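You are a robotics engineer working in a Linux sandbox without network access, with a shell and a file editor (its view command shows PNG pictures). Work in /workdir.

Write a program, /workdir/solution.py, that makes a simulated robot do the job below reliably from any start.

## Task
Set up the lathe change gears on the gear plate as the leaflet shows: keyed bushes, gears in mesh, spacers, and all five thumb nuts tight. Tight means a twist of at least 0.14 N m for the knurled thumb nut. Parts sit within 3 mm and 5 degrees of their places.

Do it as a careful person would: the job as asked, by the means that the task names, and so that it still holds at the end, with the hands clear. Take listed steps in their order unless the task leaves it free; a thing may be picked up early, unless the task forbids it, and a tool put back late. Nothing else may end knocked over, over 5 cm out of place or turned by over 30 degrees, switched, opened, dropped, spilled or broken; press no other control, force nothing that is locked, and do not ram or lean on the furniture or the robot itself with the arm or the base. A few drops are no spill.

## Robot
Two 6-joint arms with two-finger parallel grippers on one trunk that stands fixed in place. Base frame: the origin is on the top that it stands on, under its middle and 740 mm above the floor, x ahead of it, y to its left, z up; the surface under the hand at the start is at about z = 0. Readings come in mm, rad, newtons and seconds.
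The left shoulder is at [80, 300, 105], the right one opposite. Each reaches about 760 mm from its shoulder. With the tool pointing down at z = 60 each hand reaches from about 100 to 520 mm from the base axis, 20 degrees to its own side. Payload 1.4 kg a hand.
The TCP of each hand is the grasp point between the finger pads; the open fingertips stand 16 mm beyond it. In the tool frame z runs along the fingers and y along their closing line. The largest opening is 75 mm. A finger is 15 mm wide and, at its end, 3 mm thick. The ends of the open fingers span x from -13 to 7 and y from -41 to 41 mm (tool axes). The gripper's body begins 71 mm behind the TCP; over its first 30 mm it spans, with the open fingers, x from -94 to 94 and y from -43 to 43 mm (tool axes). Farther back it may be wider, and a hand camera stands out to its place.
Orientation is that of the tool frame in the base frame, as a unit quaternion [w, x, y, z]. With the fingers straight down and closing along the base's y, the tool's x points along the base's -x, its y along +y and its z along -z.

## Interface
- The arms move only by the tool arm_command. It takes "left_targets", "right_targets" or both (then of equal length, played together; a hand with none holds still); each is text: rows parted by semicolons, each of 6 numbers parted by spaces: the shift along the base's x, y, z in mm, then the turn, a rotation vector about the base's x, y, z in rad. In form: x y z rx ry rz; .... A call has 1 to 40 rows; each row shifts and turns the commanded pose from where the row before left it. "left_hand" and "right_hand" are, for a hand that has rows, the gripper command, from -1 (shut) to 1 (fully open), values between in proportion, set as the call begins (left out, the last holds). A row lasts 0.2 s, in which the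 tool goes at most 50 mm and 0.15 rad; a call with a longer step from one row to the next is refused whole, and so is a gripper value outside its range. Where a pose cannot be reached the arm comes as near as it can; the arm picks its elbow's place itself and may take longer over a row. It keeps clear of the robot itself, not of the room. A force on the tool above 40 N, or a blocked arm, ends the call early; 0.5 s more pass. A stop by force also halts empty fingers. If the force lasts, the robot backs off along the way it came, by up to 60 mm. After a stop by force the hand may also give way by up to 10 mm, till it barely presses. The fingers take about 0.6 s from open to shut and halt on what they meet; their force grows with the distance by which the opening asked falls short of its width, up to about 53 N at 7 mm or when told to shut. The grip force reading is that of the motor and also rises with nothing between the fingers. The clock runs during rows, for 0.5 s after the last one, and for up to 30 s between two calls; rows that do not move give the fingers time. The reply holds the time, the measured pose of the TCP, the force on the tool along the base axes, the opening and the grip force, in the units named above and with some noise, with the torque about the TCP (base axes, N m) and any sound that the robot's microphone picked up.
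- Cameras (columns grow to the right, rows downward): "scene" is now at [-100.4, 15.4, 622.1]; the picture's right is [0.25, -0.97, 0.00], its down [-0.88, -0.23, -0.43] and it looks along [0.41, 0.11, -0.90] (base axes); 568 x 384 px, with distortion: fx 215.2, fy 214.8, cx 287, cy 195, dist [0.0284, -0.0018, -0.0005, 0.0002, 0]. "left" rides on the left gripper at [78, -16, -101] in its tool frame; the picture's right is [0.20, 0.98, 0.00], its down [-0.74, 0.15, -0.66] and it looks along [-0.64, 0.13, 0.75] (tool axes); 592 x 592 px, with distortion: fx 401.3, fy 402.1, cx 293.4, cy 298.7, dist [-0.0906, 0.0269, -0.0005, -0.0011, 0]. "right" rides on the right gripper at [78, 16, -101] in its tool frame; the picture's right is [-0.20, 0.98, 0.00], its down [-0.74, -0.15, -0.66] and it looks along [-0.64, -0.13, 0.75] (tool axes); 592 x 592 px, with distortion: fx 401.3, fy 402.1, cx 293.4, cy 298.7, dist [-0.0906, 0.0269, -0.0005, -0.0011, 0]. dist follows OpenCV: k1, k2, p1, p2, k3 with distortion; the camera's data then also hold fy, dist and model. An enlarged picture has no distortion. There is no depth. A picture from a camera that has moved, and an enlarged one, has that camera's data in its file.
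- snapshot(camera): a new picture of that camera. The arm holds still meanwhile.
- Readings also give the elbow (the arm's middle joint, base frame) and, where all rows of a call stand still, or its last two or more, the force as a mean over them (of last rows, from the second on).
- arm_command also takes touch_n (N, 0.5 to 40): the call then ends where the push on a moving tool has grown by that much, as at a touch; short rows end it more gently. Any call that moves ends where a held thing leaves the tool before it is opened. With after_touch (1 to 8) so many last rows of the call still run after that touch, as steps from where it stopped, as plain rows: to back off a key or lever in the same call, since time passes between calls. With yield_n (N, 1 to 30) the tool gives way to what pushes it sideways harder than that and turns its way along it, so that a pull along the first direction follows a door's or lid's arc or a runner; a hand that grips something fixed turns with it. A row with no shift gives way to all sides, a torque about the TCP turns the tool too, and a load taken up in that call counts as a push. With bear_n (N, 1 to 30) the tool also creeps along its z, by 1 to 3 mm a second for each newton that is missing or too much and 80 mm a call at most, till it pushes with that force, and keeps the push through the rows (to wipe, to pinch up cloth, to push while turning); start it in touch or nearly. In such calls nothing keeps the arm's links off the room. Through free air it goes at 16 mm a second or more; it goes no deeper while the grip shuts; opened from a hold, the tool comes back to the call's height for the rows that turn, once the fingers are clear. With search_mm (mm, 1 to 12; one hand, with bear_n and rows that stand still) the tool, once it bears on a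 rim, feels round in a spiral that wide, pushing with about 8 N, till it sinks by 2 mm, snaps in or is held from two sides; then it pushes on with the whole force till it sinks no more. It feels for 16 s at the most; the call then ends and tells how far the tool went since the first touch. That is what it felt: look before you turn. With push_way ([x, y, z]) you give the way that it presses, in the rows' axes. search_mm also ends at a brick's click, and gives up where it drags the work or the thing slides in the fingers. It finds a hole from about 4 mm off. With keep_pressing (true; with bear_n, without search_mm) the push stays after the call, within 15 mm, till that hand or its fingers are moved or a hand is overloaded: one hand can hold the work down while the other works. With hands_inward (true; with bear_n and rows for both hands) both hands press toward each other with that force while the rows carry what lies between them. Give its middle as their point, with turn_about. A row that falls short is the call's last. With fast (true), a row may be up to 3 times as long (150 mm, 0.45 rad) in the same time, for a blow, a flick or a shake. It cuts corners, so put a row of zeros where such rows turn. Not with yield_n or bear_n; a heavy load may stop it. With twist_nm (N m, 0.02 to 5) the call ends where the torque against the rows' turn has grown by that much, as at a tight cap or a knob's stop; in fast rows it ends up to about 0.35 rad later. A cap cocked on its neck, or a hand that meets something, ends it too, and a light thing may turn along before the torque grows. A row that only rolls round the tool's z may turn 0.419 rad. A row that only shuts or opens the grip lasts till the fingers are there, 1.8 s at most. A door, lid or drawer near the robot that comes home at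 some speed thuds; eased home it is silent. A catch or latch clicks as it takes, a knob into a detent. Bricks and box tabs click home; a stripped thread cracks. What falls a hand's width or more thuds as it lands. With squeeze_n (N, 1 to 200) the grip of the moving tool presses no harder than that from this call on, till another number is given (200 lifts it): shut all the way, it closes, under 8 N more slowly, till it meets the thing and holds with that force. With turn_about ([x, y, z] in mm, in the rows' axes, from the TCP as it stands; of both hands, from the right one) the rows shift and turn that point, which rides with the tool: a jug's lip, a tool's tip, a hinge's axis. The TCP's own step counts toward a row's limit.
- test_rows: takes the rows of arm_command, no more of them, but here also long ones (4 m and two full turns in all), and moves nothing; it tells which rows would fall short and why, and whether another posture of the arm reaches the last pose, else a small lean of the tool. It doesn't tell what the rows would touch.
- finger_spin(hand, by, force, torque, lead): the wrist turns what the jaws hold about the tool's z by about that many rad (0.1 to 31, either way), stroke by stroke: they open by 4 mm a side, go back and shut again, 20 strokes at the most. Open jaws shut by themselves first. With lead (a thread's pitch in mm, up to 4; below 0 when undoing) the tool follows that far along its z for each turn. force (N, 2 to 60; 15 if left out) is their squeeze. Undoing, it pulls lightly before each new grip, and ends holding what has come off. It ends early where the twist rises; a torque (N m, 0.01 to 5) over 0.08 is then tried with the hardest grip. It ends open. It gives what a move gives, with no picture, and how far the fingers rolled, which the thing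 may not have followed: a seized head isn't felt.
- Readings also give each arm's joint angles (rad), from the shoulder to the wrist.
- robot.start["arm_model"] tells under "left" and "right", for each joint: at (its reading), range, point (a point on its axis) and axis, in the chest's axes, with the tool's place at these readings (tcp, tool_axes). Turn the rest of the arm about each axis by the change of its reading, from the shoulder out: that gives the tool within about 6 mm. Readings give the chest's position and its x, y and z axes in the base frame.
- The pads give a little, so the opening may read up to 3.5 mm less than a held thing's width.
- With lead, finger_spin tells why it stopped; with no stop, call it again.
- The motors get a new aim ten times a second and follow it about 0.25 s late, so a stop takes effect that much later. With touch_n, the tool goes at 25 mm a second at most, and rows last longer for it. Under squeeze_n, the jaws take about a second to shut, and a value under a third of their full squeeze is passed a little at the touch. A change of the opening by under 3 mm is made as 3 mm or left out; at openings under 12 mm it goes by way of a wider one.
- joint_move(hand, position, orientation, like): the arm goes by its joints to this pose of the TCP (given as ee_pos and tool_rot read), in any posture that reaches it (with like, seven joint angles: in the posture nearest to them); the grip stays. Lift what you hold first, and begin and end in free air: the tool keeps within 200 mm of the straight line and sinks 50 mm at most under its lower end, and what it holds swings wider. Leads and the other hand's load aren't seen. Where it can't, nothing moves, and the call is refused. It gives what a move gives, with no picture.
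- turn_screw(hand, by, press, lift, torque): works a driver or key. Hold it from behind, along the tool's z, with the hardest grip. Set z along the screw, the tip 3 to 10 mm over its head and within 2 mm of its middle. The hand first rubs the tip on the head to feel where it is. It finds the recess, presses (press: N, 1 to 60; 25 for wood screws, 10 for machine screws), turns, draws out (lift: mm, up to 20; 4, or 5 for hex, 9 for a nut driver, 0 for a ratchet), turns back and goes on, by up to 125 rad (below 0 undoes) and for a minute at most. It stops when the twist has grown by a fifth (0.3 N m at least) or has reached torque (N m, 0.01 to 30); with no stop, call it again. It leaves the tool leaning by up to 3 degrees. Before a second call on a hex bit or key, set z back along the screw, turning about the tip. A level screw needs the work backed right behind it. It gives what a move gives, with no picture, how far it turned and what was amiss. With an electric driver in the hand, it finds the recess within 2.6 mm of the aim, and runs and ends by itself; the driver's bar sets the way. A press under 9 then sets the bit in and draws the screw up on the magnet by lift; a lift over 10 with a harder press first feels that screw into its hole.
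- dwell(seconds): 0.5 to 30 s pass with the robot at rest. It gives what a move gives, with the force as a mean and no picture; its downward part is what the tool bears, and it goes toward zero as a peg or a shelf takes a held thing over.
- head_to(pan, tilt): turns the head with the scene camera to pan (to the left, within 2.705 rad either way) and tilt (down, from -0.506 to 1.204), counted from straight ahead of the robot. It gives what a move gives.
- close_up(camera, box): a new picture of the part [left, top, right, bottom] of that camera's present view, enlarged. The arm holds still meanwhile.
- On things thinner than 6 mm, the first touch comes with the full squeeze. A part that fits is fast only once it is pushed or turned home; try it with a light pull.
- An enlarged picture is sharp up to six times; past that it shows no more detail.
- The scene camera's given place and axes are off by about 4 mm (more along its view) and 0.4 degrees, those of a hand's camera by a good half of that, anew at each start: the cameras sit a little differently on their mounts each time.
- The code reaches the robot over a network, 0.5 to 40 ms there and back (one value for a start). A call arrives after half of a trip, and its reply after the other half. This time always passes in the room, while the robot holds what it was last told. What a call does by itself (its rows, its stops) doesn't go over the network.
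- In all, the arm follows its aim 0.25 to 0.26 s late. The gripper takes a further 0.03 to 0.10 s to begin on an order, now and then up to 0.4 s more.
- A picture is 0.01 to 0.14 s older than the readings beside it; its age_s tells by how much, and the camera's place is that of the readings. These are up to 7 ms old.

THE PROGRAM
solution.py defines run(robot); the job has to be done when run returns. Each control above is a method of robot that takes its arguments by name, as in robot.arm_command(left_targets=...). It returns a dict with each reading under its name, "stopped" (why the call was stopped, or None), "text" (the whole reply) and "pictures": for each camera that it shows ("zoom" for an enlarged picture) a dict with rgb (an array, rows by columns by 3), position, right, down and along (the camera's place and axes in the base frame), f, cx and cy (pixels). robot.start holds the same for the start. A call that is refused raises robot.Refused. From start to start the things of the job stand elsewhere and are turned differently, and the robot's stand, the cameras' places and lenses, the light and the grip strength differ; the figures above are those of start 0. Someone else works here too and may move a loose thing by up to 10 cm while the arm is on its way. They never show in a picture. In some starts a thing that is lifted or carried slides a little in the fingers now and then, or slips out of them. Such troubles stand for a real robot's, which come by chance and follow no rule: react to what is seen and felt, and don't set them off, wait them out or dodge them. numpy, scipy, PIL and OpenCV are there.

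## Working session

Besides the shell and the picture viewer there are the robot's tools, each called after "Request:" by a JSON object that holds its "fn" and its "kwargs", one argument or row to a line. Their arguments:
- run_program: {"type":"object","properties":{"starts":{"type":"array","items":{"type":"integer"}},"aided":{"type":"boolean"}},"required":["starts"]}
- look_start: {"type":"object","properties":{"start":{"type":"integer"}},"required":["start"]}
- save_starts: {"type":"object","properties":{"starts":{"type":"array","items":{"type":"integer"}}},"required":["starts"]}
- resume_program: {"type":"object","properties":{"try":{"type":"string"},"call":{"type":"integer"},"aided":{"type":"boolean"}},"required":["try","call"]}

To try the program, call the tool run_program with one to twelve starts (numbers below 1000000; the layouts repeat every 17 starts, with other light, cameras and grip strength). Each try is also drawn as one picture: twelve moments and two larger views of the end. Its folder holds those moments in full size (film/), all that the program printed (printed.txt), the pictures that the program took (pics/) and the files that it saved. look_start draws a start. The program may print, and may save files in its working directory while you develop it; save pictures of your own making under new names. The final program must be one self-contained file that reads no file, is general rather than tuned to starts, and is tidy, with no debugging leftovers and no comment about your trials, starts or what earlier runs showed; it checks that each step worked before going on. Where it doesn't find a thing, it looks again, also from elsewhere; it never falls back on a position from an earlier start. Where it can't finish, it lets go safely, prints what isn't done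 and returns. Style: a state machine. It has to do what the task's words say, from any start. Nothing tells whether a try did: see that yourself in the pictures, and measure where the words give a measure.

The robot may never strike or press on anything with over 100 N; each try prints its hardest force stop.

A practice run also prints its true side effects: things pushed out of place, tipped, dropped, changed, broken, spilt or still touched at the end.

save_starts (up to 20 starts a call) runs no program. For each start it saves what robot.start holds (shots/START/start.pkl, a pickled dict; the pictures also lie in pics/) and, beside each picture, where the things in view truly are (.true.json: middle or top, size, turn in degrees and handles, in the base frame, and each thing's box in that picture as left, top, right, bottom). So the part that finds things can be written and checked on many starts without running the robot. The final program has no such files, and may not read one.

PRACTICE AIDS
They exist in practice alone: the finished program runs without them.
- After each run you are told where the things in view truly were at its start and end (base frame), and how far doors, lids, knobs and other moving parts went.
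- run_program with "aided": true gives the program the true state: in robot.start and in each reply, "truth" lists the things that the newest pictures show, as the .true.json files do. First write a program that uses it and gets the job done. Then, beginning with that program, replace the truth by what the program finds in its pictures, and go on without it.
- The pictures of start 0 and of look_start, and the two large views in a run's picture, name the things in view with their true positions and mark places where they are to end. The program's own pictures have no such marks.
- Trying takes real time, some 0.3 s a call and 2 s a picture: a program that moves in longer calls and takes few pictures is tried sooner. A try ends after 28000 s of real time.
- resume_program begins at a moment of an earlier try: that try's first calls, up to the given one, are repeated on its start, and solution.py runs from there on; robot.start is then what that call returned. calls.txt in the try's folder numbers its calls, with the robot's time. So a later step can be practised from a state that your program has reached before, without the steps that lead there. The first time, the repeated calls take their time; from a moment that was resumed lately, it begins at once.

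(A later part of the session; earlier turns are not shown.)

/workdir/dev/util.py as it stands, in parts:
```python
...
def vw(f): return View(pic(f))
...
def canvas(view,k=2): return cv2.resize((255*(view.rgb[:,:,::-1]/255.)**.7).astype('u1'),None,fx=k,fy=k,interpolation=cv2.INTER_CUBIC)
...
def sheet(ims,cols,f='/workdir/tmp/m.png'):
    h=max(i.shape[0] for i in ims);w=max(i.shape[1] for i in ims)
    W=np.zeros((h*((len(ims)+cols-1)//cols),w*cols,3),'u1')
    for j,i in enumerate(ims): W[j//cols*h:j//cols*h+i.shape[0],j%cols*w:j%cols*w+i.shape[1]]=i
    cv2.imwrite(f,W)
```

Request:
{"fn": "run_program", "kwargs": {
  "starts": [510,511,512,513,514,515,516,517,518,519,520,521]
}}

```text
start 510: the program ran to its end; ended at 2887 s after 1540 calls; force stops 0; side effects: none; picture: runs/035_start510/film.png
truly, at the start (base frame, mm): keyed bush middle [294.0, -270.0, 14.0], turned -38.0 degrees; change gear middle [128.0, 513.0, 6.0], turned 17.0 degrees; gear spacer middle [378.0, -91.0, 6.0], turned 87.0 degrees; keyed bush middle [387.0, -207.0, 14.0], turned -148.0 degrees; change gear middle [441.0, 376.0, 6.0], turned 164.0 degrees; gear spacer middle [294.0, -90.0, 6.0], turned -117.0 degrees; keyed bush middle [444.0, 37.0, 14.0], turned -105.0 degrees; change gear middle [439.0, 157.0, 6.0], turned -119.0 degrees; change gear middle [256.0, 390.0, 6.0], turned -91.0 degrees; keyed bush middle [347.0, -283.0, 14.0], turned 150.0 degrees; change gear middle [321.0, 595.0, 6.0], turned -90.0 degrees; change gear middle [543.0, 391.0, 6.0], turned 28.0 degrees; keyed bush middle [460.0, -267.0, 14.0], turned 157.0 degrees; change gear middle [443.0, 542.0, 6.0], turned -8.0 degrees; gear spacer middle [412.0, -157.0, 6.0], turned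 19.0 degrees; knurled thumb nut middle [139.0, -70.0, 8.0], turned -176.0 degrees
truly, at the end (base frame, mm): change gear middle [294.0, 251.0, 32.0], turned -129.0 degrees; gear spacer middle [314.0, 207.0, 43.0], turned 65.0 degrees; change gear middle [314.0, 208.0, 32.0], turned 64.0 degrees; gear spacer middle [294.0, 251.0, 43.0], turned -130.0 degrees; change gear middle [293.0, 163.0, 32.0], turned -130.0 degrees; change gear middle [294.0, 163.0, 43.0], turned -128.0 degrees; change gear middle [311.0, 113.0, 43.0], turned -151.0 degrees; keyed bush middle [292.0, 70.0, 36.0], turned 151.0 degrees; change gear middle [291.0, 70.0, 32.0], turned 152.0 degrees; gear spacer middle [291.0, 71.0, 43.0], turned 152.0 degrees; knurled thumb nut middle [314.0, 208.0, 57.0], turned -119.0 degrees; knurled thumb nut middle [292.0, 70.0, 57.0], turned 137.0 degrees; knurled thumb nut middle [293.0, 163.0, 57.0], turned -39.0 degrees; knurled thumb nut middle [312.0, 113.0, 57.0], turned 149.0 degrees; knurled thumb nut middle [294.0, 250.0, 57.0], turned 54.0 degrees
Setback: the right arm did not get through: out of reach
Setback: the left arm did not get through: stopped in row 6 (left hand): the held thing left the tool; the commanded pose is now the measured one
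The gear train is set up.

start 511: the program ran to its end; ended at 3281 s after 1714 calls; force stops 0; side effects: none; picture: runs/035_start511/film.png
truly, at the start (base frame, mm): keyed bush middle [460.0, -230.0, 14.0], turned 71.0 degrees; gear spacer middle [177.0, -182.0, 6.0], turned -1.0 degrees; keyed bush middle [219.0, -288.0, 14.0], turned 123.0 degrees; change gear middle [106.0, 546.0, 6.0], turned -138.0 degrees; gear spacer middle [455.0, 156.0, 6.0], turned 166.0 degrees; keyed bush middle [312.0, -231.0, 14.0], turned -49.0 degrees; change gear middle [162.0, 233.0, 6.0], turned -99.0 degrees; keyed bush middle [388.0, 13.0, 14.0], turned -176.0 degrees; change gear middle [489.0, 504.0, 6.0], turned -80.0 degrees; change gear middle [479.0, 377.0, 6.0], turned 51.0 degrees; keyed bush middle [288.0, -356.0, 14.0], turned 111.0 degrees; change gear middle [225.0, 673.0, 6.0], turned -116.0 degrees; gear spacer middle [406.0, -366.0, 6.0], turned 107.0 degrees; knurled thumb nut middle [146.0, 88.0, 8.0], turned -167.0 degrees; knurled thumb nut middle [268.0, -85.0, 8.0], turned 69.0 degrees; knurled thumb nut middle [175.0, -68.0, 8.0], turned -17.0 degrees
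truly, at the end (base frame, mm): change gear middle [294.0, 251.0, 32.0], turned -174.0 degrees; gear spacer middle [314.0, 208.0, 43.0], turned 92.0 degrees; change gear middle [314.0, 208.0, 32.0], turned 88.0 degrees; gear spacer middle [295.0, 250.0, 43.0], turned -176.0 degrees; change gear middle [293.0, 163.0, 32.0], turned -95.0 degrees; change gear middle [294.0, 163.0, 43.0], turned -95.0 degrees; change gear middle [312.0, 113.0, 43.0], turned -92.0 degrees; change gear middle [292.0, 70.0, 32.0], turned -49.0 degrees; gear spacer middle [292.0, 71.0, 43.0], turned -50.0 degrees; knurled thumb nut middle [294.0, 251.0, 57.0], turned 23.0 degrees; knurled thumb nut middle [293.0, 163.0, 57.0], turned -54.0 degrees; knurled thumb nut middle [314.0, 208.0, 57.0], turned -121.0 degrees; knurled thumb nut middle [292.0, 70.0, 57.0], turned -146.0 degrees; knurled thumb nut middle [312.0, 113.0, 57.0], turned -31.0 degrees
Setback: the gear 27 on stud 5 doesn't go down
Setback: the fingers don't get down round the thumb nut
Setback: the thumb nut slipped out
The gear train is set up.

start 512: the program ran to its end; ended at 2970 s after 1573 calls; force stops 0; side effects: none; picture: runs/035_start512/film.png
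truly, at the start (base frame, mm): keyed bush middle [490.0, -434.0, 14.0], turned -59.0 degrees; change gear middle [140.0, 168.0, 6.0], turned -45.0 degrees; gear spacer middle [809.0, -327.0, 6.0], turned -53.0 degrees; keyed bush middle [521.0, -241.0, 14.0], turned -98.0 degrees; change gear middle [104.0, -27.0, 6.0], turned -13.0 degrees; gear spacer middle [723.0, -389.0, 6.0], turned -175.0 degrees; change gear middle [205.0, -208.0, 6.0], turned 7.0 degrees; change gear middle [146.0, -123.0, 6.0], turned -47.0 degrees; keyed bush middle [295.0, -248.0, 14.0], turned 142.0 degrees; change gear middle [10.0, 158.0, 6.0], turned 131.0 degrees; change gear middle [224.0, 45.0, 6.0], turned 40.0 degrees; keyed bush middle [649.0, -516.0, 14.0], turned 67.0 degrees; change gear middle [308.0, 198.0, 6.0], turned -141.0 degrees; gear spacer middle [634.0, -231.0, 6.0], turned 110.0 degrees; knurled thumb nut middle [383.0, -16.0, 8.0], turned -165.0 degrees; knurled thumb nut middle [622.0, -376.0, 8.0], turned 17.0 degrees
truly, at the end (base frame, mm): keyed bush middle [388.0, -159.0, 36.0], turned 129.0 degrees; change gear middle [279.0, -75.0, 32.0], turned -25.0 degrees; gear spacer middle [404.0, -203.0, 43.0], turned -55.0 degrees; keyed bush middle [339.0, -136.0, 36.0], turned 75.0 degrees; change gear middle [322.0, -91.0, 32.0], turned 142.0 degrees; gear spacer middle [322.0, -90.0, 43.0], turned 140.0 degrees; keyed bush middle [322.0, -90.0, 36.0], turned 140.0 degrees; change gear middle [340.0, -137.0, 32.0], turned 76.0 degrees; change gear middle [340.0, -136.0, 43.0], turned 76.0 degrees; keyed bush middle [279.0, -75.0, 36.0], turned -23.0 degrees; change gear middle [389.0, -159.0, 43.0], turned 132.0 degrees; keyed bush middle [404.0,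 -203.0, 36.0], turned -53.0 degrees; change gear middle [404.0, -204.0, 32.0], turned -55.0 degrees; gear spacer middle [278.0, -75.0, 43.0], turned -25.0 degrees; knurled thumb nut middle [322.0, -91.0, 57.0], turned -169.0 degrees; knurled thumb nut middle [404.0, -204.0, 57.0], turned -84.0 degrees
Setback: the spacer is not where it was
The gear train is set up.

start 513: the program ran to its end; ended at 2790 s after 1519 calls; force stops 0; side effects: none; picture: runs/035_start513/film.png
truly, at the start (base frame, mm): keyed bush middle [525.0, -108.0, 14.0], turned -72.0 degrees; change gear middle [-95.0, 56.0, 6.0], turned 114.0 degrees; gear spacer middle [715.0, -283.0, 6.0], turned 25.0 degrees; keyed bush middle [540.0, -337.0, 14.0], turned -29.0 degrees; change gear middle [117.0, -162.0, 6.0], turned 47.0 degrees; gear spacer middle [498.0, -419.0, 6.0], turned 132.0 degrees; change gear middle [47.0, 155.0, 6.0], turned 28.0 degrees; change gear middle [392.0, -101.0, 6.0], turned 163.0 degrees; keyed bush middle [334.0, -381.0, 14.0], turned 114.0 degrees; change gear middle [325.0, -39.0, 6.0], turned 75.0 degrees; change gear middle [287.0, 167.0, 6.0], turned -77.0 degrees; keyed bush middle [672.0, -381.0, 14.0], turned -150.0 degrees; change gear middle [160.0, 7.0, 6.0], turned -145.0 degrees; gear spacer middle [500.0, -155.0, 6.0], turned -137.0 degrees; knurled thumb nut middle [462.0, -56.0, 8.0], turned 135.0 degrees; knurled thumb nut middle [181.0, -220.0, 8.0], turned 165.0 degrees
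truly, at the end (base frame, mm): keyed bush middle [304.0, -172.0, 36.0], turned 102.0 degrees; change gear middle [244.0, -110.0, 32.0], turned 151.0 degrees; gear spacer middle [369.0, -239.0, 43.0], turned 89.0 degrees; keyed bush middle [353.0, -195.0, 36.0], turned -87.0 degrees; change gear middle [287.0, -126.0, 32.0], turned -55.0 degrees; gear spacer middle [243.0, -110.0, 43.0], turned 152.0 degrees; keyed bush middle [287.0, -126.0, 36.0], turned -57.0 degrees; change gear middle [304.0, -172.0, 32.0], turned 102.0 degrees; change gear middle [304.0, -172.0, 43.0], turned 103.0 degrees; keyed bush middle [243.0, -110.0, 36.0], turned 152.0 degrees; change gear middle [353.0, -195.0, 32.0], turned -85.0 degrees; change gear middle [353.0, -195.0, 43.0], turned -85.0 degrees; keyed bush middle [369.0, -239.0, 36.0], turned 87.0 degrees; change gear middle [369.0, -239.0, 32.0], turned 88.0 degrees; gear spacer middle [287.0, -125.0, 43.0], turned -58.0 degrees; knurled thumb nut middle [304.0, -172.0, 57.0], turned 123.0 degrees
Setback: the thumb nut is not where it was
The gear train is set up.

start 514: the program ran to its end; ended at 2823 s after 1526 calls; force stops 0; side effects: none; picture: runs/035_start514/film.png
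truly, at the start (base frame, mm): keyed bush middle [51.0, 60.0, 14.0], turned -170.0 degrees; change gear middle [750.0, 365.0, 6.0], turned 174.0 degrees; gear spacer middle [164.0, 196.0, 6.0], turned -114.0 degrees; keyed bush middle [366.0, 74.0, 14.0], turned 146.0 degrees; change gear middle [570.0, 353.0, 6.0], turned -3.0 degrees; gear spacer middle [409.0, 137.0, 6.0], turned 98.0 degrees; keyed bush middle [195.0, 273.0, 14.0], turned 60.0 degrees; change gear middle [620.0, 185.0, 6.0], turned -100.0 degrees; change gear middle [300.0, 323.0, 6.0], turned 77.0 degrees; keyed bush middle [203.0, 11.0, 14.0], turned -152.0 degrees; change gear middle [429.0, 532.0, 6.0], turned -111.0 degrees; change gear middle [372.0, 403.0, 6.0], turned 3.0 degrees; keyed bush middle [178.0, 74.0, 14.0], turned -23.0 degrees; change gear middle [692.0, 533.0, 6.0], turned 54.0 degrees; gear spacer middle [146.0, -199.0, 6.0], turned -14.0 degrees; knurled thumb nut middle [17.0, -80.0, 8.0], turned -108.0 degrees
truly, at the end (base frame, mm): change gear middle [386.0, 252.0, 32.0], turned 69.0 degrees; gear spacer middle [385.0, 252.0, 43.0], turned 69.0 degrees; change gear middle [369.0, 208.0, 32.0], turned -138.0 degrees; gear spacer middle [369.0, 208.0, 43.0], turned -135.0 degrees; change gear middle [323.0, 191.0, 32.0], turned -101.0 degrees; change gear middle [323.0, 192.0, 43.0], turned -101.0 degrees; change gear middle [301.0, 142.0, 43.0], turned -83.0 degrees; change gear middle [256.0, 126.0, 32.0], turned -148.0 degrees; gear spacer middle [256.0, 126.0, 43.0], turned -148.0 degrees; knurled thumb nut middle [369.0, 208.0, 57.0], turned 1.0 degrees; knurled thumb nut middle [300.0, 142.0, 57.0], turned 77.0 degrees; knurled thumb nut middle [323.0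, 191.0, 57.0], turned 23.0 degrees; knurled thumb nut middle [385.0, 252.0, 57.0], turned -108.0 degrees; knurled thumb nut middle [256.0, 126.0, 57.0], turned -81.0 degrees
Setback: the gear 22 is not where it was
The gear train is set up.

start 515: the program ran to its end; ended at 2780 s after 1529 calls; force stops 0; side effects: none; picture: runs/035_start515/film.png
truly, at the start (base frame, mm): keyed bush middle [220.0, -189.0, 14.0], turned -91.0 degrees; change gear middle [363.0, 609.0, 6.0], turned 32.0 degrees; gear spacer middle [180.0, -329.0, 6.0], turned -32.0 degrees; keyed bush middle [361.0, 200.0, 14.0], turned -39.0 degrees; change gear middle [254.0, 618.0, 6.0], turned 88.0 degrees; gear spacer middle [169.0, 216.0, 6.0], turned -111.0 degrees; keyed bush middle [132.0, -97.0, 14.0], turned 42.0 degrees; change gear middle [443.0, 494.0, 6.0], turned 162.0 degrees; change gear middle [101.0, 436.0, 6.0], turned -46.0 degrees; keyed bush middle [88.0, -4.0, 14.0], turned -161.0 degrees; change gear middle [87.0, 533.0, 6.0], turned -123.0 degrees; keyed bush middle [462.0, -120.0, 14.0], turned -60.0 degrees; change gear middle [379.0, 339.0, 6.0], turned 95.0 degrees; gear spacer middle [236.0, -92.0, 6.0], turned -153.0 degrees; knurled thumb nut middle [81.0, -159.0, 8.0], turned -101.0 degrees; knurled thumb nut middle [138.0, 78.0, 8.0], turned 35.0 degrees
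truly, at the end (base frame, mm): change gear middle [244.0, 301.0, 32.0], turned 175.0 degrees; gear spacer middle [264.0, 257.0, 43.0], turned -162.0 degrees; change gear middle [264.0, 258.0, 32.0], turned -162.0 degrees; gear spacer middle [242.0, 120.0, 43.0], turned -23.0 degrees; change gear middle [243.0, 213.0, 32.0], turned 16.0 degrees; change gear middle [243.0, 213.0, 43.0], turned 15.0 degrees; change gear middle [262.0, 163.0, 43.0], turned 90.0 degrees; change gear middle [242.0, 120.0, 32.0], turned -23.0 degrees; gear spacer middle [244.0, 301.0, 43.0], turned 178.0 degrees; knurled thumb nut middle [242.0, 120.0, 57.0], turned -8.0 degrees; knurled thumb nut middle [244.0, 300.0, 57.0], turned -65.0 degrees; knurled thumb nut middle [243.0, 213.0, 57.0], turned 70.0 degrees; knurled thumb nut middle [264.0, 258.0, 57.0], turned -110.0 degrees; knurled thumb nut middle [262.0, 163.0, 57.0], turned -88.0 degrees
Setback: the keyed bush is not where it was
The gear train is set up.

start 516: the program ran to its end; ended at 2740 s after 1449 calls; force stops 0; side effects: none; picture: runs/035_start516/film.png
truly, at the start (base frame, mm): keyed bush middle [402.0, 70.0, 14.0], turned 141.0 degrees; gear spacer middle [394.0, -200.0, 6.0], turned 138.0 degrees; keyed bush middle [460.0, 70.0, 14.0], turned 111.0 degrees; change gear middle [151.0, 526.0, 6.0], turned 177.0 degrees; gear spacer middle [258.0, -87.0, 6.0], turned -75.0 degrees; keyed bush middle [326.0, -291.0, 14.0], turned 49.0 degrees; change gear middle [94.0, 430.0, 6.0], turned 11.0 degrees; change gear middle [381.0, 404.0, 6.0], turned -18.0 degrees; keyed bush middle [75.0, 74.0, 14.0], turned 113.0 degrees; change gear middle [455.0, 491.0, 6.0], turned 34.0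 degrees; change gear middle [520.0, 395.0, 6.0], turned -73.0 degrees; keyed bush middle [93.0, -132.0, 14.0], turned 12.0 degrees; change gear middle [436.0, 170.0, 6.0], turned -166.0 degrees; gear spacer middle [384.0, -26.0, 6.0], turned 16.0 degrees; knurled thumb nut middle [324.0, -164.0, 8.0], turned -75.0 degrees; knurled thumb nut middle [241.0, -240.0, 8.0], turned -120.0 degrees
truly, at the end (base frame, mm): change gear middle [294.0, 251.0, 32.0], turned -135.0 degrees; gear spacer middle [292.0, 70.0, 43.0], turned -53.0 degrees; change gear middle [314.0, 208.0, 32.0], turned 40.0 degrees; gear spacer middle [294.0, 251.0, 43.0], turned -137.0 degrees; change gear middle [293.0, 163.0, 32.0], turned 107.0 degrees; change gear middle [293.0, 164.0, 43.0], turned 106.0 degrees; change gear middle [312.0, 113.0, 43.0], turned -124.0 degrees; change gear middle [292.0, 70.0, 32.0], turned -53.0 degrees; gear spacer middle [314.0, 208.0, 43.0], turned 38.0 degrees; knurled thumb nut middle [314.0, 208.0, 57.0], turned 140.0 degrees; knurled thumb nut middle [294.0, 250.0, 57.0], turned 59.0 degrees; knurled thumb nut middle [292.0, 70.0, 57.0], turned 132.0 degrees; knurled thumb nut middle [293.0, 163.0, 57.0], turned 152.0 degrees; knurled thumb nut middle [312.0, 113.0, 57.0], turned -3.0 degrees
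The gear train is set up.

start 517: the program ran to its end; ended at 2741 s after 1434 calls; force stops 0; side effects: none; picture: runs/035_start517/film.png
truly, at the start (base frame, mm): keyed bush middle [607.0, -427.0, 14.0], turned 177.0 degrees; change gear middle [-26.0, 358.0, 6.0], turned -97.0 degrees; gear spacer middle [265.0, -253.0, 6.0], turned -98.0 degrees; change gear middle [131.0, 116.0, 6.0], turned 37.0 degrees; gear spacer middle [700.0, -244.0, 6.0], turned -69.0 degrees; keyed bush middle [361.0, -59.0, 14.0], turned -126.0 degrees; change gear middle [201.0, 319.0, 6.0], turned 117.0 degrees; change gear middle [109.0, -151.0, 6.0], turned 98.0 degrees; change gear middle [-114.0, 186.0, 6.0], turned 165.0 degrees; change gear middle [212.0, 60.0, 6.0], turned -175.0 degrees; keyed bush middle [307.0, -303.0, 14.0], turned 76.0 degrees; change gear middle [331.0, 207.0, 6.0], turned -124.0 degrees; gear spacer middle [491.0, -476.0, 6.0], turned -48.0 degrees; knurled thumb nut middle [342.0, -338.0, 8.0], turned 33.0 degrees; knurled thumb nut middle [199.0, -239.0, 8.0], turned -100.0 degrees; knurled thumb nut middle [493.0, -283.0, 8.0], turned 36.0 degrees
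truly, at the end (base frame, mm): keyed bush middle [298.0, -168.0, 36.0], turned 101.0 degrees; change gear middle [172.0, -39.0, 32.0], turned 144.0 degrees; gear spacer middle [173.0, -39.0, 43.0], turned 147.0 degrees; keyed bush middle [282.0, -124.0, 36.0], turned -66.0 degrees; change gear middle [217.0, -55.0, 32.0], turned -19.0 degrees; gear spacer middle [299.0, -168.0, 43.0], turned 102.0 degrees; keyed bush middle [233.0, -102.0, 36.0], turned 141.0 degrees; change gear middle [233.0, -102.0, 32.0], turned 141.0 degrees; change gear middle [234.0, -102.0, 43.0], turned 140.0 degrees; change gear middle [283.0, -124.0, 32.0], turned -69.0 degrees; change gear middle [283.0, -124.0, 43.0], turned -69.0 degrees; change gear middle [299.0, -168.0, 32.0], turned 102.0 degrees; gear spacer middle [216.0, -55.0, 43.0], turned -22.0 degrees; knurled thumb nut middle [216.0, -55.0, 57.0], turned -42.0 degrees; knurled thumb nut middle [172.0, -39.0, 57.0], turned 113.0 degrees; knurled thumb nut middle [282.0, -124.0, 57.0], turned 71.0 degrees
The gear train is set up.

start 518: the program ran to its end; ended at 2849 s after 1517 calls; force stops 0; side effects: none; picture: runs/035_start518/film.png
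truly, at the start (base frame, mm): keyed bush middle [398.0, -231.0, 14.0], turned -74.0 degrees; change gear middle [171.0, 349.0, 6.0], turned -7.0 degrees; gear spacer middle [254.0, -332.0, 6.0], turned -65.0 degrees; keyed bush middle [397.0, 9.0, 14.0], turned 54.0 degrees; change gear middle [468.0, 342.0, 6.0], turned -166.0 degrees; gear spacer middle [443.0, 107.0, 6.0], turned -32.0 degrees; keyed bush middle [375.0, -308.0, 14.0], turned -50.0 degrees; change gear middle [145.0, 556.0, 6.0], turned 113.0 degrees; keyed bush middle [131.0, -183.0, 14.0], turned 175.0 degrees; change gear middle [425.0, 250.0, 6.0], turned -175.0 degrees; change gear middle [430.0, 542.0, 6.0], turned -7.0 degrees; keyed bush middle [157.0, -50.0, 14.0], turned 34.0 degrees; change gear middle [309.0, 384.0, 6.0], turned 41.0 degrees; gear spacer middle [263.0, -269.0, 6.0], turned -177.0 degrees; knurled thumb nut middle [188.0, 253.0, 8.0], turned -149.0 degrees; knurled thumb nut middle [179.0, 89.0, 8.0], turned -46.0 degrees
truly, at the end (base frame, mm): change gear middle [294.0, 250.0, 32.0], turned -124.0 degrees; gear spacer middle [314.0, 208.0, 43.0], turned 90.0 degrees; change gear middle [314.0, 208.0, 32.0], turned 88.0 degrees; gear spacer middle [294.0, 250.0, 43.0], turned -126.0 degrees; change gear middle [294.0, 164.0, 32.0], turned -109.0 degrees; change gear middle [294.0, 164.0, 43.0], turned -109.0 degrees; change gear middle [312.0, 112.0, 43.0], turned -105.0 degrees; change gear middle [292.0, 70.0, 32.0], turned -66.0 degrees; gear spacer middle [291.0, 70.0, 43.0], turned -65.0 degrees; knurled thumb nut middle [314.0, 208.0, 57.0], turned 26.0 degrees; knurled thumb nut middle [294.0, 251.0, 57.0], turned -156.0 degrees; knurled thumb nut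 middle [293.0, 163.0, 57.0], turned -103.0 degrees; knurled thumb nut middle [312.0, 113.0, 57.0], turned -134.0 degrees; knurled thumb nut middle [292.0, 70.0, 57.0], turned -100.0 degrees
Setback: the keyed bush is not where it was
The gear train is set up.

start 519: the program ran to its end; ended at 2524 s after 1418 calls; force stops 0; side effects: none; picture: runs/035_start519/film.png
truly, at the start (base frame, mm): keyed bush middle [187.0, -43.0, 14.0], turned -92.0 degrees; change gear middle [357.0, 468.0, 6.0], turned -109.0 degrees; gear spacer middle [373.0, 72.0, 6.0], turned 146.0 degrees; keyed bush middle [-105.0, 31.0, 14.0], turned -66.0 degrees; change gear middle [634.0, 200.0, 6.0], turned -172.0 degrees; gear spacer middle [307.0, 318.0, 6.0], turned 128.0 degrees; keyed bush middle [152.0, 4.0, 14.0], turned -57.0 degrees; change gear middle [466.0, 126.0, 6.0], turned 43.0 degrees; change gear middle [509.0, 254.0, 6.0], turned 146.0 degrees; keyed bush middle [267.0, -137.0, 14.0], turned -173.0 degrees; change gear middle [614.0, 608.0, 6.0], turned -53.0 degrees; change gear middle [702.0, 384.0, 6.0], turned -29.0 degrees; keyed bush middle [56.0, -161.0, 14.0], turned 43.0 degrees; change gear middle [393.0, 385.0, 6.0], turned 156.0 degrees; gear spacer middle [69.0, 125.0, 6.0], turned 113.0 degrees; knurled thumb nut middle [436.0, 64.0, 8.0], turned 171.0 degrees
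truly, at the end (base frame, mm): change gear middle [385.0, 252.0, 32.0], turned 114.0 degrees; gear spacer middle [256.0, 126.0, 43.0], turned 70.0 degrees; keyed bush middle [256.0, 126.0, 36.0], turned 69.0 degrees; change gear middle [369.0, 208.0, 32.0], turned 111.0 degrees; gear spacer middle [369.0, 208.0, 43.0], turned 112.0 degrees; change gear middle [323.0, 191.0, 32.0], turned 31.0 degrees; change gear middle [323.0, 191.0, 43.0], turned 30.0 degrees; change gear middle [301.0, 142.0, 43.0], turned -115.0 degrees; change gear middle [256.0, 126.0, 32.0], turned 71.0 degrees; gear spacer middle [386.0, 252.0, 43.0], turned 112.0 degrees; knurled thumb nut middle [300.0, 142.0, 57.0], turned 13.0 degrees; knurled thumb nut middle [385.0, 252.0, 57.0], turned -17.0 degrees; knurled thumb nut middle [256.0, 126.0, 57.0], turned 69.0 degrees; knurled thumb nut middle [323.0, 191.0, 57.0], turned 147.0 degrees; knurled thumb nut middle [369.0, 208.0, 57.0], turned 30.0 degrees
The gear train is set up.

start 520: the program ran to its end; ended at 2680 s after 1466 calls; force stops 0; side effects: none; picture: runs/035_start520/film.png
truly, at the start (base frame, mm): keyed bush middle [467.0, -317.0, 14.0], turned -150.0 degrees; change gear middle [102.0, 164.0, 6.0], turned 145.0 degrees; gear spacer middle [415.0, -337.0, 6.0], turned 142.0 degrees; keyed bush middle [505.0, -541.0, 14.0], turned -138.0 degrees; change gear middle [165.0, 230.0, 6.0], turned 7.0 degrees; gear spacer middle [542.0, -277.0, 6.0], turned 35.0 degrees; keyed bush middle [307.0, -303.0, 14.0], turned -20.0 degrees; change gear middle [104.0, -43.0, 6.0], turned -165.0 degrees; change gear middle [55.0, 90.0, 6.0], turned -90.0 degrees; keyed bush middle [611.0, -426.0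, 14.0], turned 44.0 degrees; change gear middle [233.0, 100.0, 6.0], turned -107.0 degrees; change gear middle [361.0, -43.0, 6.0], turned 128.0 degrees; keyed bush middle [648.0, -490.0, 14.0], turned 163.0 degrees; change gear middle [407.0, -144.0, 6.0], turned -121.0 degrees; gear spacer middle [587.0, -599.0, 6.0], turned 154.0 degrees; knurled thumb nut middle [632.0, -225.0, 8.0], turned -48.0 degrees
truly, at the end (base frame, mm): keyed bush middle [287.0, -126.0, 36.0], turned 81.0 degrees; change gear middle [243.0, -110.0, 32.0], turned 157.0 degrees; gear spacer middle [243.0, -110.0, 43.0], turned 158.0 degrees; keyed bush middle [304.0, -172.0, 36.0], turned -71.0 degrees; change gear middle [287.0, -126.0, 32.0], turned 83.0 degrees; gear spacer middle [286.0, -126.0, 43.0], turned 83.0 degrees; keyed bush middle [243.0, -110.0, 36.0], turned 157.0 degrees; change gear middle [304.0, -172.0, 32.0], turned -72.0 degrees; change gear middle [303.0, -172.0, 43.0], turned -72.0 degrees; keyed bush middle [369.0, -239.0, 36.0], turned 82.0 degrees; change gear middle [353.0, -195.0, 43.0], turned 103.0 degrees; keyed bush middle [353.0, -195.0, 36.0], turned 104.0 degrees; change gear middle [369.0, -239.0, 32.0], turned 84.0 degrees; gear spacer middle [369.0, -239.0, 43.0], turned 83.0 degrees; knurled thumb nut middle [369.0, -239.0, 57.0], turned -172.0 degrees; knurled thumb nut middle [243.0, -110.0, 57.0], turned -121.0 degrees
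The gear train is set up.

start 521: the program ran to its end; ended at 2560 s after 1411 calls; force stops 0; side effects: none; picture: runs/035_start521/film.png
truly, at the start (base frame, mm): keyed bush middle [352.0, 200.0, 14.0], turned 55.0 degrees; change gear middle [117.0, 485.0, 6.0], turned 155.0 degrees; gear spacer middle [328.0, -16.0, 6.0], turned 77.0 degrees; keyed bush middle [339.0, 125.0, 14.0], turned -8.0 degrees; change gear middle [388.0, 326.0, 6.0], turned -139.0 degrees; gear spacer middle [345.0, 41.0, 6.0], turned -135.0 degrees; keyed bush middle [307.0, -162.0, 14.0], turned 64.0 degrees; change gear middle [332.0, 452.0, 6.0], turned -176.0 degrees; keyed bush middle [103.0, 192.0, 14.0], turned -126.0 degrees; change gear middle [529.0, 344.0, 6.0], turned -56.0 degrees; keyed bush middle [125.0, 15.0, 14.0], turned -55.0 degrees; change gear middle [388.0, 687.0, 6.0], turned 173.0 degrees; gear spacer middle [312.0, -89.0, 6.0], turned 9.0 degrees; knurled thumb nut middle [382.0, 141.0, 8.0], turned 175.0 degrees; knurled thumb nut middle [394.0, -319.0, 8.0], turned 5.0 degrees; knurled thumb nut middle [363.0, 260.0, 8.0], turned -4.0 degrees
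truly, at the end (base frame, mm): change gear middle [244.0, 301.0, 32.0], turned -17.0 degrees; gear spacer middle [264.0, 258.0, 43.0], turned 23.0 degrees; change gear middle [264.0, 258.0, 32.0], turned 23.0 degrees; gear spacer middle [244.0, 301.0, 43.0], turned -18.0 degrees; change gear middle [244.0, 213.0, 32.0], turned -56.0 degrees; change gear middle [243.0, 213.0, 43.0], turned -56.0 degrees; change gear middle [262.0, 163.0, 43.0], turned -166.0 degrees; change gear middle [242.0, 120.0, 32.0], turned -76.0 degrees; gear spacer middle [242.0, 120.0, 43.0], turned -76.0 degrees; knurled thumb nut middle [264.0, 258.0, 57.0], turned 39.0 degrees; knurled thumb nut middle [242.0, 120.0, 57.0], turned 126.0 degrees; knurled thumb nut middle [244.0, 301.0, 57.0], turned 14.0 degrees; knurled thumb nut middle [262.0, 163.0, 57.0], turned 167.0 degrees; knurled thumb nut middle [243.0, 213.0, 57.0], turned 165.0 degrees
The gear train is set up.
```

```bash
cd /workdir; ls runs/035_start512 runs/035_start512/film; python - <<'E'
import cv2,glob
for f in sorted(glob.glob('runs/035_start512/film/*'))[-4:]+['runs/035_start512/film.png']:
    i=cv2.imread(f);print(f,None if i is None else i.shape)
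E
ls runs/035_start512/pics | sort -n | tail -6
```

```text
runs/035_start512:
calls.txt
film
film.png
pics
printed.txt
solution.py

runs/035_start512/film:
00_0s.png
01_63s.png
02_150s.png
03_304s.png
04_588s.png
05_821s.png
06_1011s.png
07_1389s.png
08_1904s.png
09_2341s.png
10_2744s.png
11_2970s.png
runs/035_start512/film/08_1904s.png (400, 640, 3)
runs/035_start512/film/09_2341s.png (400, 640, 3)
runs/035_start512/film/10_2744s.png (400, 640, 3)
runs/035_start512/film/11_2970s.png (400, 640, 3)
runs/035_start512/film.png (1000, 1280, 3)
1643_right.json
1643_right.png
1644_zoom.json
1644_zoom.png
1647_scene.json
1647_scene.png
```

View /workdir/runs/035_start511/film.png

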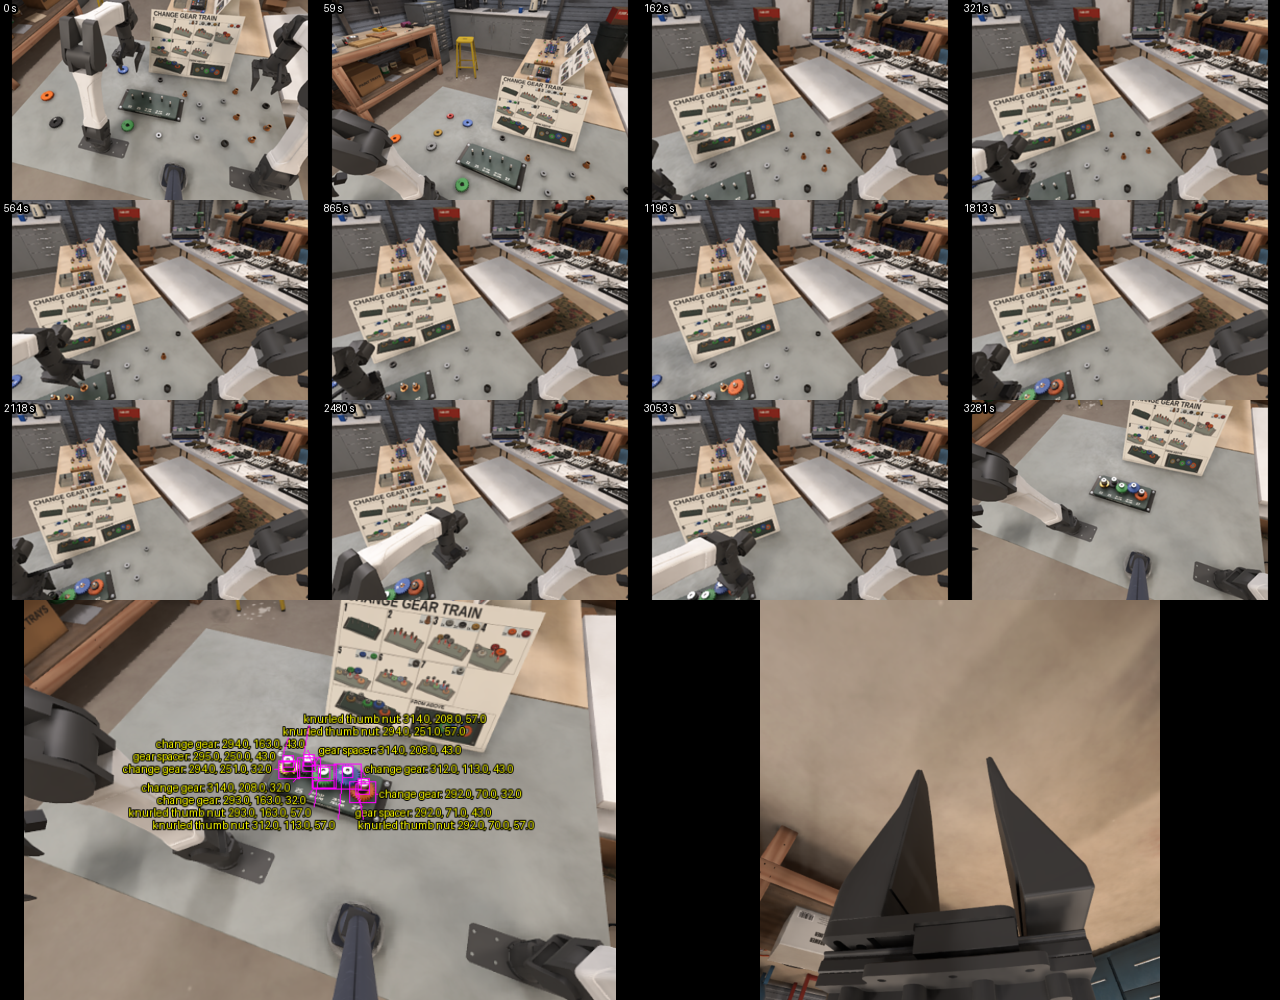

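```bash
cd /workdir; cat > dev/ends.py <<'E'
import sys
from util import *
ims=[]
for d in sorted(glob.glob(f'/workdir/runs/{sys.argv[1]}_start*')):
    key=lambda f:int(os.path.basename(f).split('_')[0])
    f=max(glob.glob(d+'/pics/*_left.png')+glob.glob(d+'/pics/*_right.png'),key=key)
    im=cv2.resize(canvas(vw(f),1)[60:500],(440,327),interpolation=cv2.INTER_AREA)
    cv2.putText(im,d.split('start')[1],(4,18),0,.6,(0,255,255),2);ims.append(im)
sheet(ims,4)
E
cd dev; python ends.py 035
```

```text
(no output)
```

View /workdir/tmp/m.png

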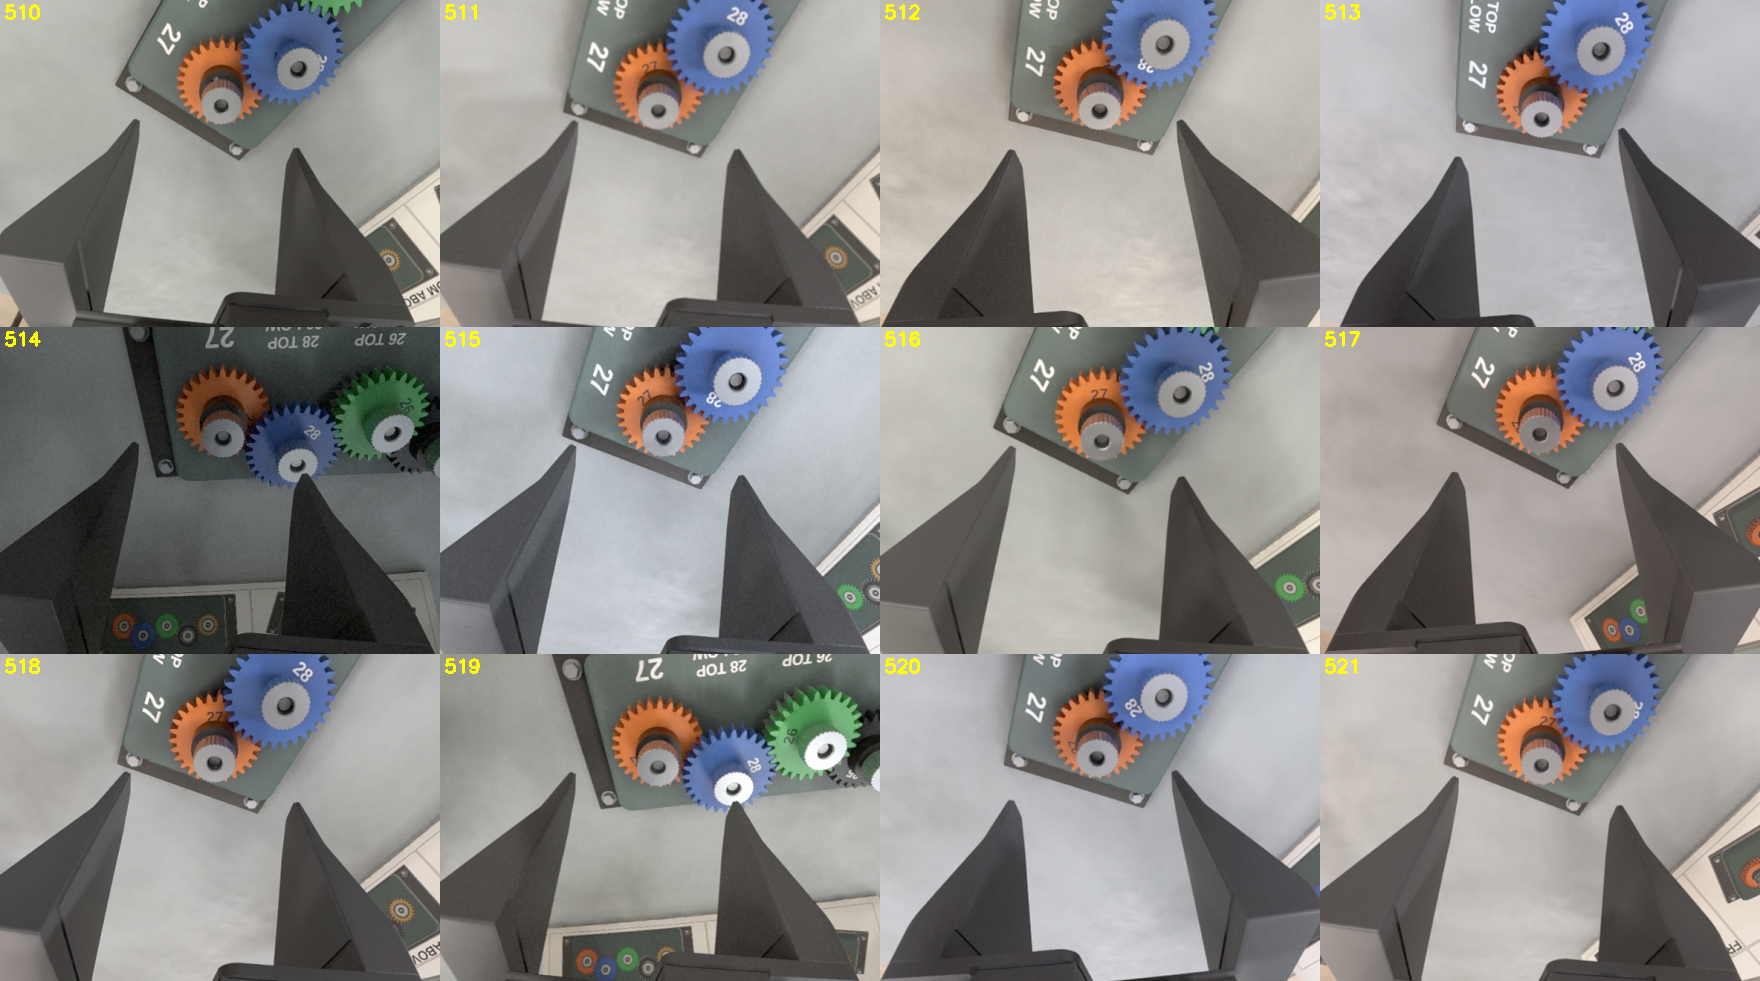

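```bash
cd /workdir/dev; cat > t_.py <<'E'
from util import *
ims=[]
key=lambda f:int(os.path.basename(f).split('_')[0])
for s in (517,512,513,520):
    d=f'/workdir/runs/035_start{s}'
    im=canvas(vw(max(glob.glob(d+'/pics/*_zoom.png'),key=key)),.75);cv2.putText(im,str(s),(4,18),0,.6,(0,255,255),2);ims.append(im)
for s in (517,512,513,520):
    d=f'/workdir/runs/035_start{s}'
    ims.append(canvas(vw(max(glob.glob(d+'/pics/*_scene.png'),key=key)),3)[354:798,630:1074])
sheet(ims,4)
E
python t_.py; tail -42 ../runs/035_start517/calls.txt | cut -c1-210; cat ../src/j_stud.py
```

```text
1393 2655.3 s arm_command
1394 2662.6 s arm_command
1395 2664.4 s arm_command
1396 2665.3 s arm_command
1397 2667.6 s arm_command
1398 2670.3 s arm_command
1399 2673.1 s arm_command
1400 2675.8 s arm_command
1401 2675.8 s close_up
1402 2677.2 s arm_command
1403 2678.9 s arm_command
1404 2687.0 s arm_command
1405 2688.5 s arm_command
1406 2689.5 s arm_command
1407 2691.8 s arm_command
1408 2694.5 s arm_command
1409 2694.5 s close_up
1410 2695.8 s arm_command
1411 2697.5 s arm_command
1412 2704.4 s arm_command
1413 2706.2 s arm_command
1414 2707.1 s arm_command
1415 2709.4 s arm_command
1416 2712.2 s arm_command
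1417 2714.9 s arm_command
1418 2714.9 s close_up
1419 2716.2 s arm_command
1420 2718.0 s arm_command
1421 2723.6 s arm_command
1422 2724.6 s arm_command
1423 2725.5 s arm_command
1424 2726.4 s arm_command
1425 2728.5 s arm_command
1426 2729.5 s arm_command
1427 2732.2 s arm_command
1428 2733.1 s arm_command
1429 2734.4 s arm_command
1430 2734.5 s snapshot
1431 2734.7 s close_up
1432 2739.8 s arm_command
1433 2740.9 s head_to
1434 2741.0 s snapshot
from i_hand import *
# ---------------------------------------------------------------- work on a stud

LOWER = PLATE_TOP + FLANGE
UPPER = LOWER + GEAR_HEIGHT
BUSH_TOP = PLATE_TOP + BUSH_HEIGHT
THREAD_START = 57.0
THREAD_PITCH = 1.25
TIGHTENING = 0.26         # N m beyond the friction of the wrist


@dataclass
class Step:
    kind: Kind
    stud: int
    seat: float               # the height of the part's underside when it is home
    mate: int = None          # the stud with the gear that this one has to mesh with

    def __str__(self):
        return f"{self.kind.name} on stud {self.stud + 1}"

    def place(self, yaw, height=None):
        return upright(*STUDS[self.stud], self.seat if height is None else height, yaw)

    def meshed(self, yaw, stud, teeth, other_yaw):
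        """The yaw nearest to this one in which the gear meshes with one on another stud."""
        line = heading_of(STUDS[stud] - STUDS[self.stud])
        phase = (line - yaw) * self.kind.teeth + (line + np.pi - other_yaw) * teeth
        return yaw + wrap(phase - np.pi) / self.kind.teeth


STEPS = [*(Step(BUSH, stud, PLATE_TOP) for stud in range(5)),
         Step(GEARS[24], 2, LOWER), Step(GEARS[25], 1, LOWER, mate=2), Step(GEARS[22], 0, LOWER, mate=1),
         Step(GEARS[27], 4, LOWER), Step(GEARS[20], 3, LOWER, mate=4),
         Step(GEARS[28], 3, UPPER), Step(GEARS[26], 2, UPPER, mate=3),
         *(Step(SPACER, stud, UPPER) for stud in (0, 1, 4)),
         *(Step(NUT, stud, SHOULDER) for stud in range(5))]


class Fitting:
    """One hand putting one step's part on its stud. Heights and yaws are the part's, in the plate's frame."""

    def __init__(self, hand, step):
        self.hand, self.step, self.bench = hand, step, hand.bench
        self.yaw, self.tight = 0.0, False
        self.headings = self.free_headings()

    # ---- planning

    def upright_tools(self, plate, headings, height):
        grasp = grasps_of(self.step.kind)[0]
        return hand_poses(apply(plate, (*STUDS[self.step.stud], height)), headings, 0, inverse(grasp)[:3, 3])

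    def free_headings(self):
        """For a nut the widest sweep of the hand over the stud, clockwise; else all headings, best first."""
        swivel = heading_of(apply(self.bench.plate, (*STUDS[self.step.stud], 0))[:2] - self.hand.linkage.base)
        headings = swivel + np.linspace(1.8, -1.8, 37)
        efforts = self.hand.effort(self.upright_tools(self.bench.plate, headings, self.step.seat),
                                   self.step.kind.width + FINGER_PLAY)
        if self.step.kind is not NUT:
            return headings[np.argsort(efforts)]
        runs, count = ndimage.label(np.isfinite(efforts))
        return max((headings[runs == run + 1] for run in range(count)), key=len, default=headings[:1])

    def entry_yaws(self, grasps):
        """The yaw in which the part goes on, for each way of holding it."""
        if self.step.kind in (BUSH, NUT):
            return self.headings[0] - hand_heading(grasps) - yaw_of(self.bench.plate)
        return np.full(len(grasps), yaw_of(self.bench.stacks[self.step.stud][0].pose))

    def effort(self, grasps):
        """How awkward the step is for each way of holding the part."""
        places = np.array([self.step.place(yaw) for yaw in self.entry_yaws(grasps)])
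        fit = tilt_of(grasps) < (0.12 if self.step.kind is NUT else 0.42)
        efforts = np.full(len(grasps), np.inf)
        if len(self.headings) > 10 and fit.any():
            efforts[fit] = self.hand.effort((self.bench.plate @ places @ grasps)[fit], self.step.kind.width + 9)
        return efforts

    # ---- lowering

    def tool_at(self, height, extra_yaw=0.0):
        return self.hand.plate @ self.step.place(self.yaw + extra_yaw, height) @ inverse(self.hand.hold)

    @property
    def part_pose(self):
        return inverse(self.hand.plate) @ self.hand.tool @ self.hand.hold

    @property
    def height(self):
        return self.part_pose[2, 3]

    def measure(self):
        self.hand.see_plate(close=[self.hand.see_held()])

    def align(self, height, within):
        for _ in range(3):
            self.hand.settle(self.tool_at(height), within)
            self.measure()
            miss = offset(self.part_pose, self.step.place(self.yaw, height))
            note(' align', height, deg(miss))  #D
            if norm(miss[:2]) < within and abs(miss[2]) < 2 * within and norm(miss[3:]) < 1.2 * within * DEG:
                return
        self.hand.settle(self.tool_at(height), within)

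    def lower(self, bottom):
        """Lowers the part stage by stage, till it is at the bottom or is held up."""
        for height in np.r_[np.arange(self.height - 6, bottom + 2, -6), bottom]:
            self.hand.glide(self.tool_at(height))
            note(' lower %.1f' % height, deg(offset(self.part_pose, self.step.place(self.yaw, 0))), self.hand.read('wrist_force'))  #D
            if self.height > height + 4:
                return

    def wiggle(self):
        """Rocks the part to and fro under a light push."""
        height, phases = self.height - 5, np.linspace(0, 2 * np.pi, 40)
        tools = [shifted(self.tool_at(height, 6 * DEG * np.sin(phase)),
                         2 * np.sin(phase / 2) * np.array([np.cos(5 * phase), np.sin(5 * phase), 0]))
                 for phase in phases]
        self.hand.follow(self.hand.shaken(self.hand.reading_for(np.array(tools)), 1.5 * (phases < 6.2)))
        note(' wiggled', deg(offset(self.part_pose, self.step.place(self.yaw, 0))))  #D

    def pass_down(self, top, bottom, find_yaw, within=0.8, push=0.0):
        """Brings the part from `top` down to `bottom`, anew and a little turned where it is held up."""
        for extra in np.array([0, 0, 2, -2]) * DEG:
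            self.yaw = find_yaw() + extra
            self.align(top, within)
            self.lower(bottom - push)
            if self.height > bottom + 2:
                self.wiggle()
                self.lower(bottom - push)
            if self.height < bottom + 2:
                return
            self.hand.glide(self.tool_at(top), 2)
        raise Setback(f"the {self.step} doesn't go down")

    def mesh_yaw(self):
        mate = self.bench.stacks[self.step.mate][-1]
        seen = self.hand.see_placed(mate)
        if seen is not None:
            mate.pose = upright(*mate.pose[:3, 3], yaw_of(seen))
        return self.step.meshed(self.yaw, self.step.mate, mate.kind.teeth, yaw_of(mate.pose))

    def put_on(self):
        """Carries the held part to the stud and lowers it as far as it goes."""
        hand, step = self.hand, self.step
        hand.plate = self.bench.plate
        entry = self.yaw = self.entry_yaws(inverse(hand.hold)[None])[0]
        hand.travel(self.tool_at(STUD_TOP + 24))
        if step.kind in (BUSH, NUT):
            self.pass_down(STUD_TOP + 4, THREAD_START if step.kind is NUT else step.seat, lambda: entry, 1.1, 4)
            return
        self.pass_down(STUD_TOP + 5, BUSH_TOP + 3, lambda: entry, within=2)
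        if step.mate is None:
            self.pass_down(BUSH_TOP + 3, step.seat, lambda: entry, push=4)
        elif step.seat == UPPER:
            self.pass_down(BUSH_TOP + 3, step.seat, self.mesh_yaw, push=4)
        else:
            self.pass_down(BUSH_TOP + 3, UPPER + 3, lambda: entry)
            self.pass_down(UPPER + 3, step.seat, self.mesh_yaw, push=4)

    def turn_for(self, later):
        """Turns the seated gear so that a later one finds both its teeth and its key."""
        key = yaw_of(self.bench.stacks[later.stud][-1].pose)
        self.yaw = self.step.meshed(self.yaw, later.stud, later.kind.teeth, key)
        self.align(self.step.seat + 1, 0.6)
        self.lower(self.step.seat - 2)

    # ---- screwing

    def twist(self, headings, height, **options):
        """Turns the hand over the stud through these headings."""
        return self.hand.play(list(self.hand.reading_for(self.upright_tools(self.hand.plate, headings, height))),
                              **options)

    @property
    def torque(self):
        return self.hand.read("moment")[2]

    def screw_down(self):
        """Turns the held nut down its thread, stroke by stroke, till it is tight."""
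        hand = self.hand
        first, last = self.headings[[0, -1]]
        sweep = np.linspace(first, last, int((first - last) / 0.14) + 2)
        height = due = min(self.height, THREAD_START)
        free_torques = []
        while True:
            start = hand_heading(hand.tool)
            hand.glide(self.upright_tools(hand.plate, first, height - 2))
            stop = self.twist(sweep[1:], height - 2, twist_nm=0.15)
            turned = (start - hand_heading(hand.tool) + 0.5) % (2 * np.pi) - 0.5
            height = max(height - THREAD_PITCH * turned / (2 * np.pi), SHOULDER)
            note(' stroke', stop, '%.2f h %.1f tq %.3f' % (turned, height, self.torque), hand.opening, deg(offset(hand.tool, self.upright_tools(hand.plate, hand_heading(hand.tool), height))))  #D
            if not stop:
                free_torques.append(self.torque)
            elif "torque" not in stop:
                raise Setback(f"the {self.step} can't be turned: {stop}")
            elif height < SHOULDER + 2:
                self.tight = self.tighten(first - turned, last, height, np.median([0.1, *free_torques]))
                if self.tight:
                    return
            due -= THREAD_PITCH * (first - last) / (2 * np.pi)
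            if height > due + 4:
                self.twist(sweep[sweep > first - turned][::-1], height)
                raise Setback(f"the {self.step} doesn't run down its thread")
            hand.glide(hand.tool)
            height = self.grip_anew(height)

    def tighten(self, heading, last, height, friction):
        """Turns on in small steps till the nut bears the tightening torque, or the sweep is used up."""
        for angle in np.arange(heading, last, -0.1):
            self.twist(np.array([angle - 0.05, angle - 0.1]), height - 1)
            note('  tighten %.2f tq %.3f' % (wrap(hand_heading(self.hand.tool) - heading), self.torque), friction, self.hand.opening)  #D
            if self.torque - friction > TIGHTENING:
                return True
        return False

    def take_up_again(self, height):
        """Grips a nut that is on its thread but not yet tight."""
        self.hand.travel(self.upright_tools(self.hand.plate, self.headings[0], height + 30))
        self.hand.grip(NUT.width + FINGER_PLAY)
        self.hand.see_plate()
        self.hand.settle(self.upright_tools(self.hand.plate, self.headings[0], height + 20), 1.5)
        self.hand.glide(self.upright_tools(self.hand.plate, self.headings[0], height + 2), 3)
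        self.grip_anew(height)

    def grip_anew(self, height):
        """Opens, turns back, looks how high the nut is and grips it again. Gives that height."""
        hand = self.hand
        hand.grip(NUT.width + FINGER_PLAY)
        hand.held = None
        first = self.headings[0]
        now = first - (first - hand_heading(hand.tool) + 0.5) % (2 * np.pi) + 0.5
        if stop := self.twist(np.linspace(now, first, int(abs(first - now) / 0.4) + 2)[1:], height + 2, fast=True):
            raise Setback(f"the hand didn't turn back: {stop}")
        hand.settle(self.upright_tools(hand.plate, first, height), 0.8)
        seen = hand.see_placed(Part(NUT, self.step.place(0, height)))
        if seen is None:
            raise Setback(f"the {self.step} is gone")
        note(' nut at', seen[:3, 3] - (*STUDS[self.step.stud], 0))  #D
        hand.close_on(NUT, NUT.width)
        hand.held, hand.hold = Part(NUT, hand.plate @ seen), inverse(hand.tool) @ hand.plate @ seen
        return seen[2, 3]
```

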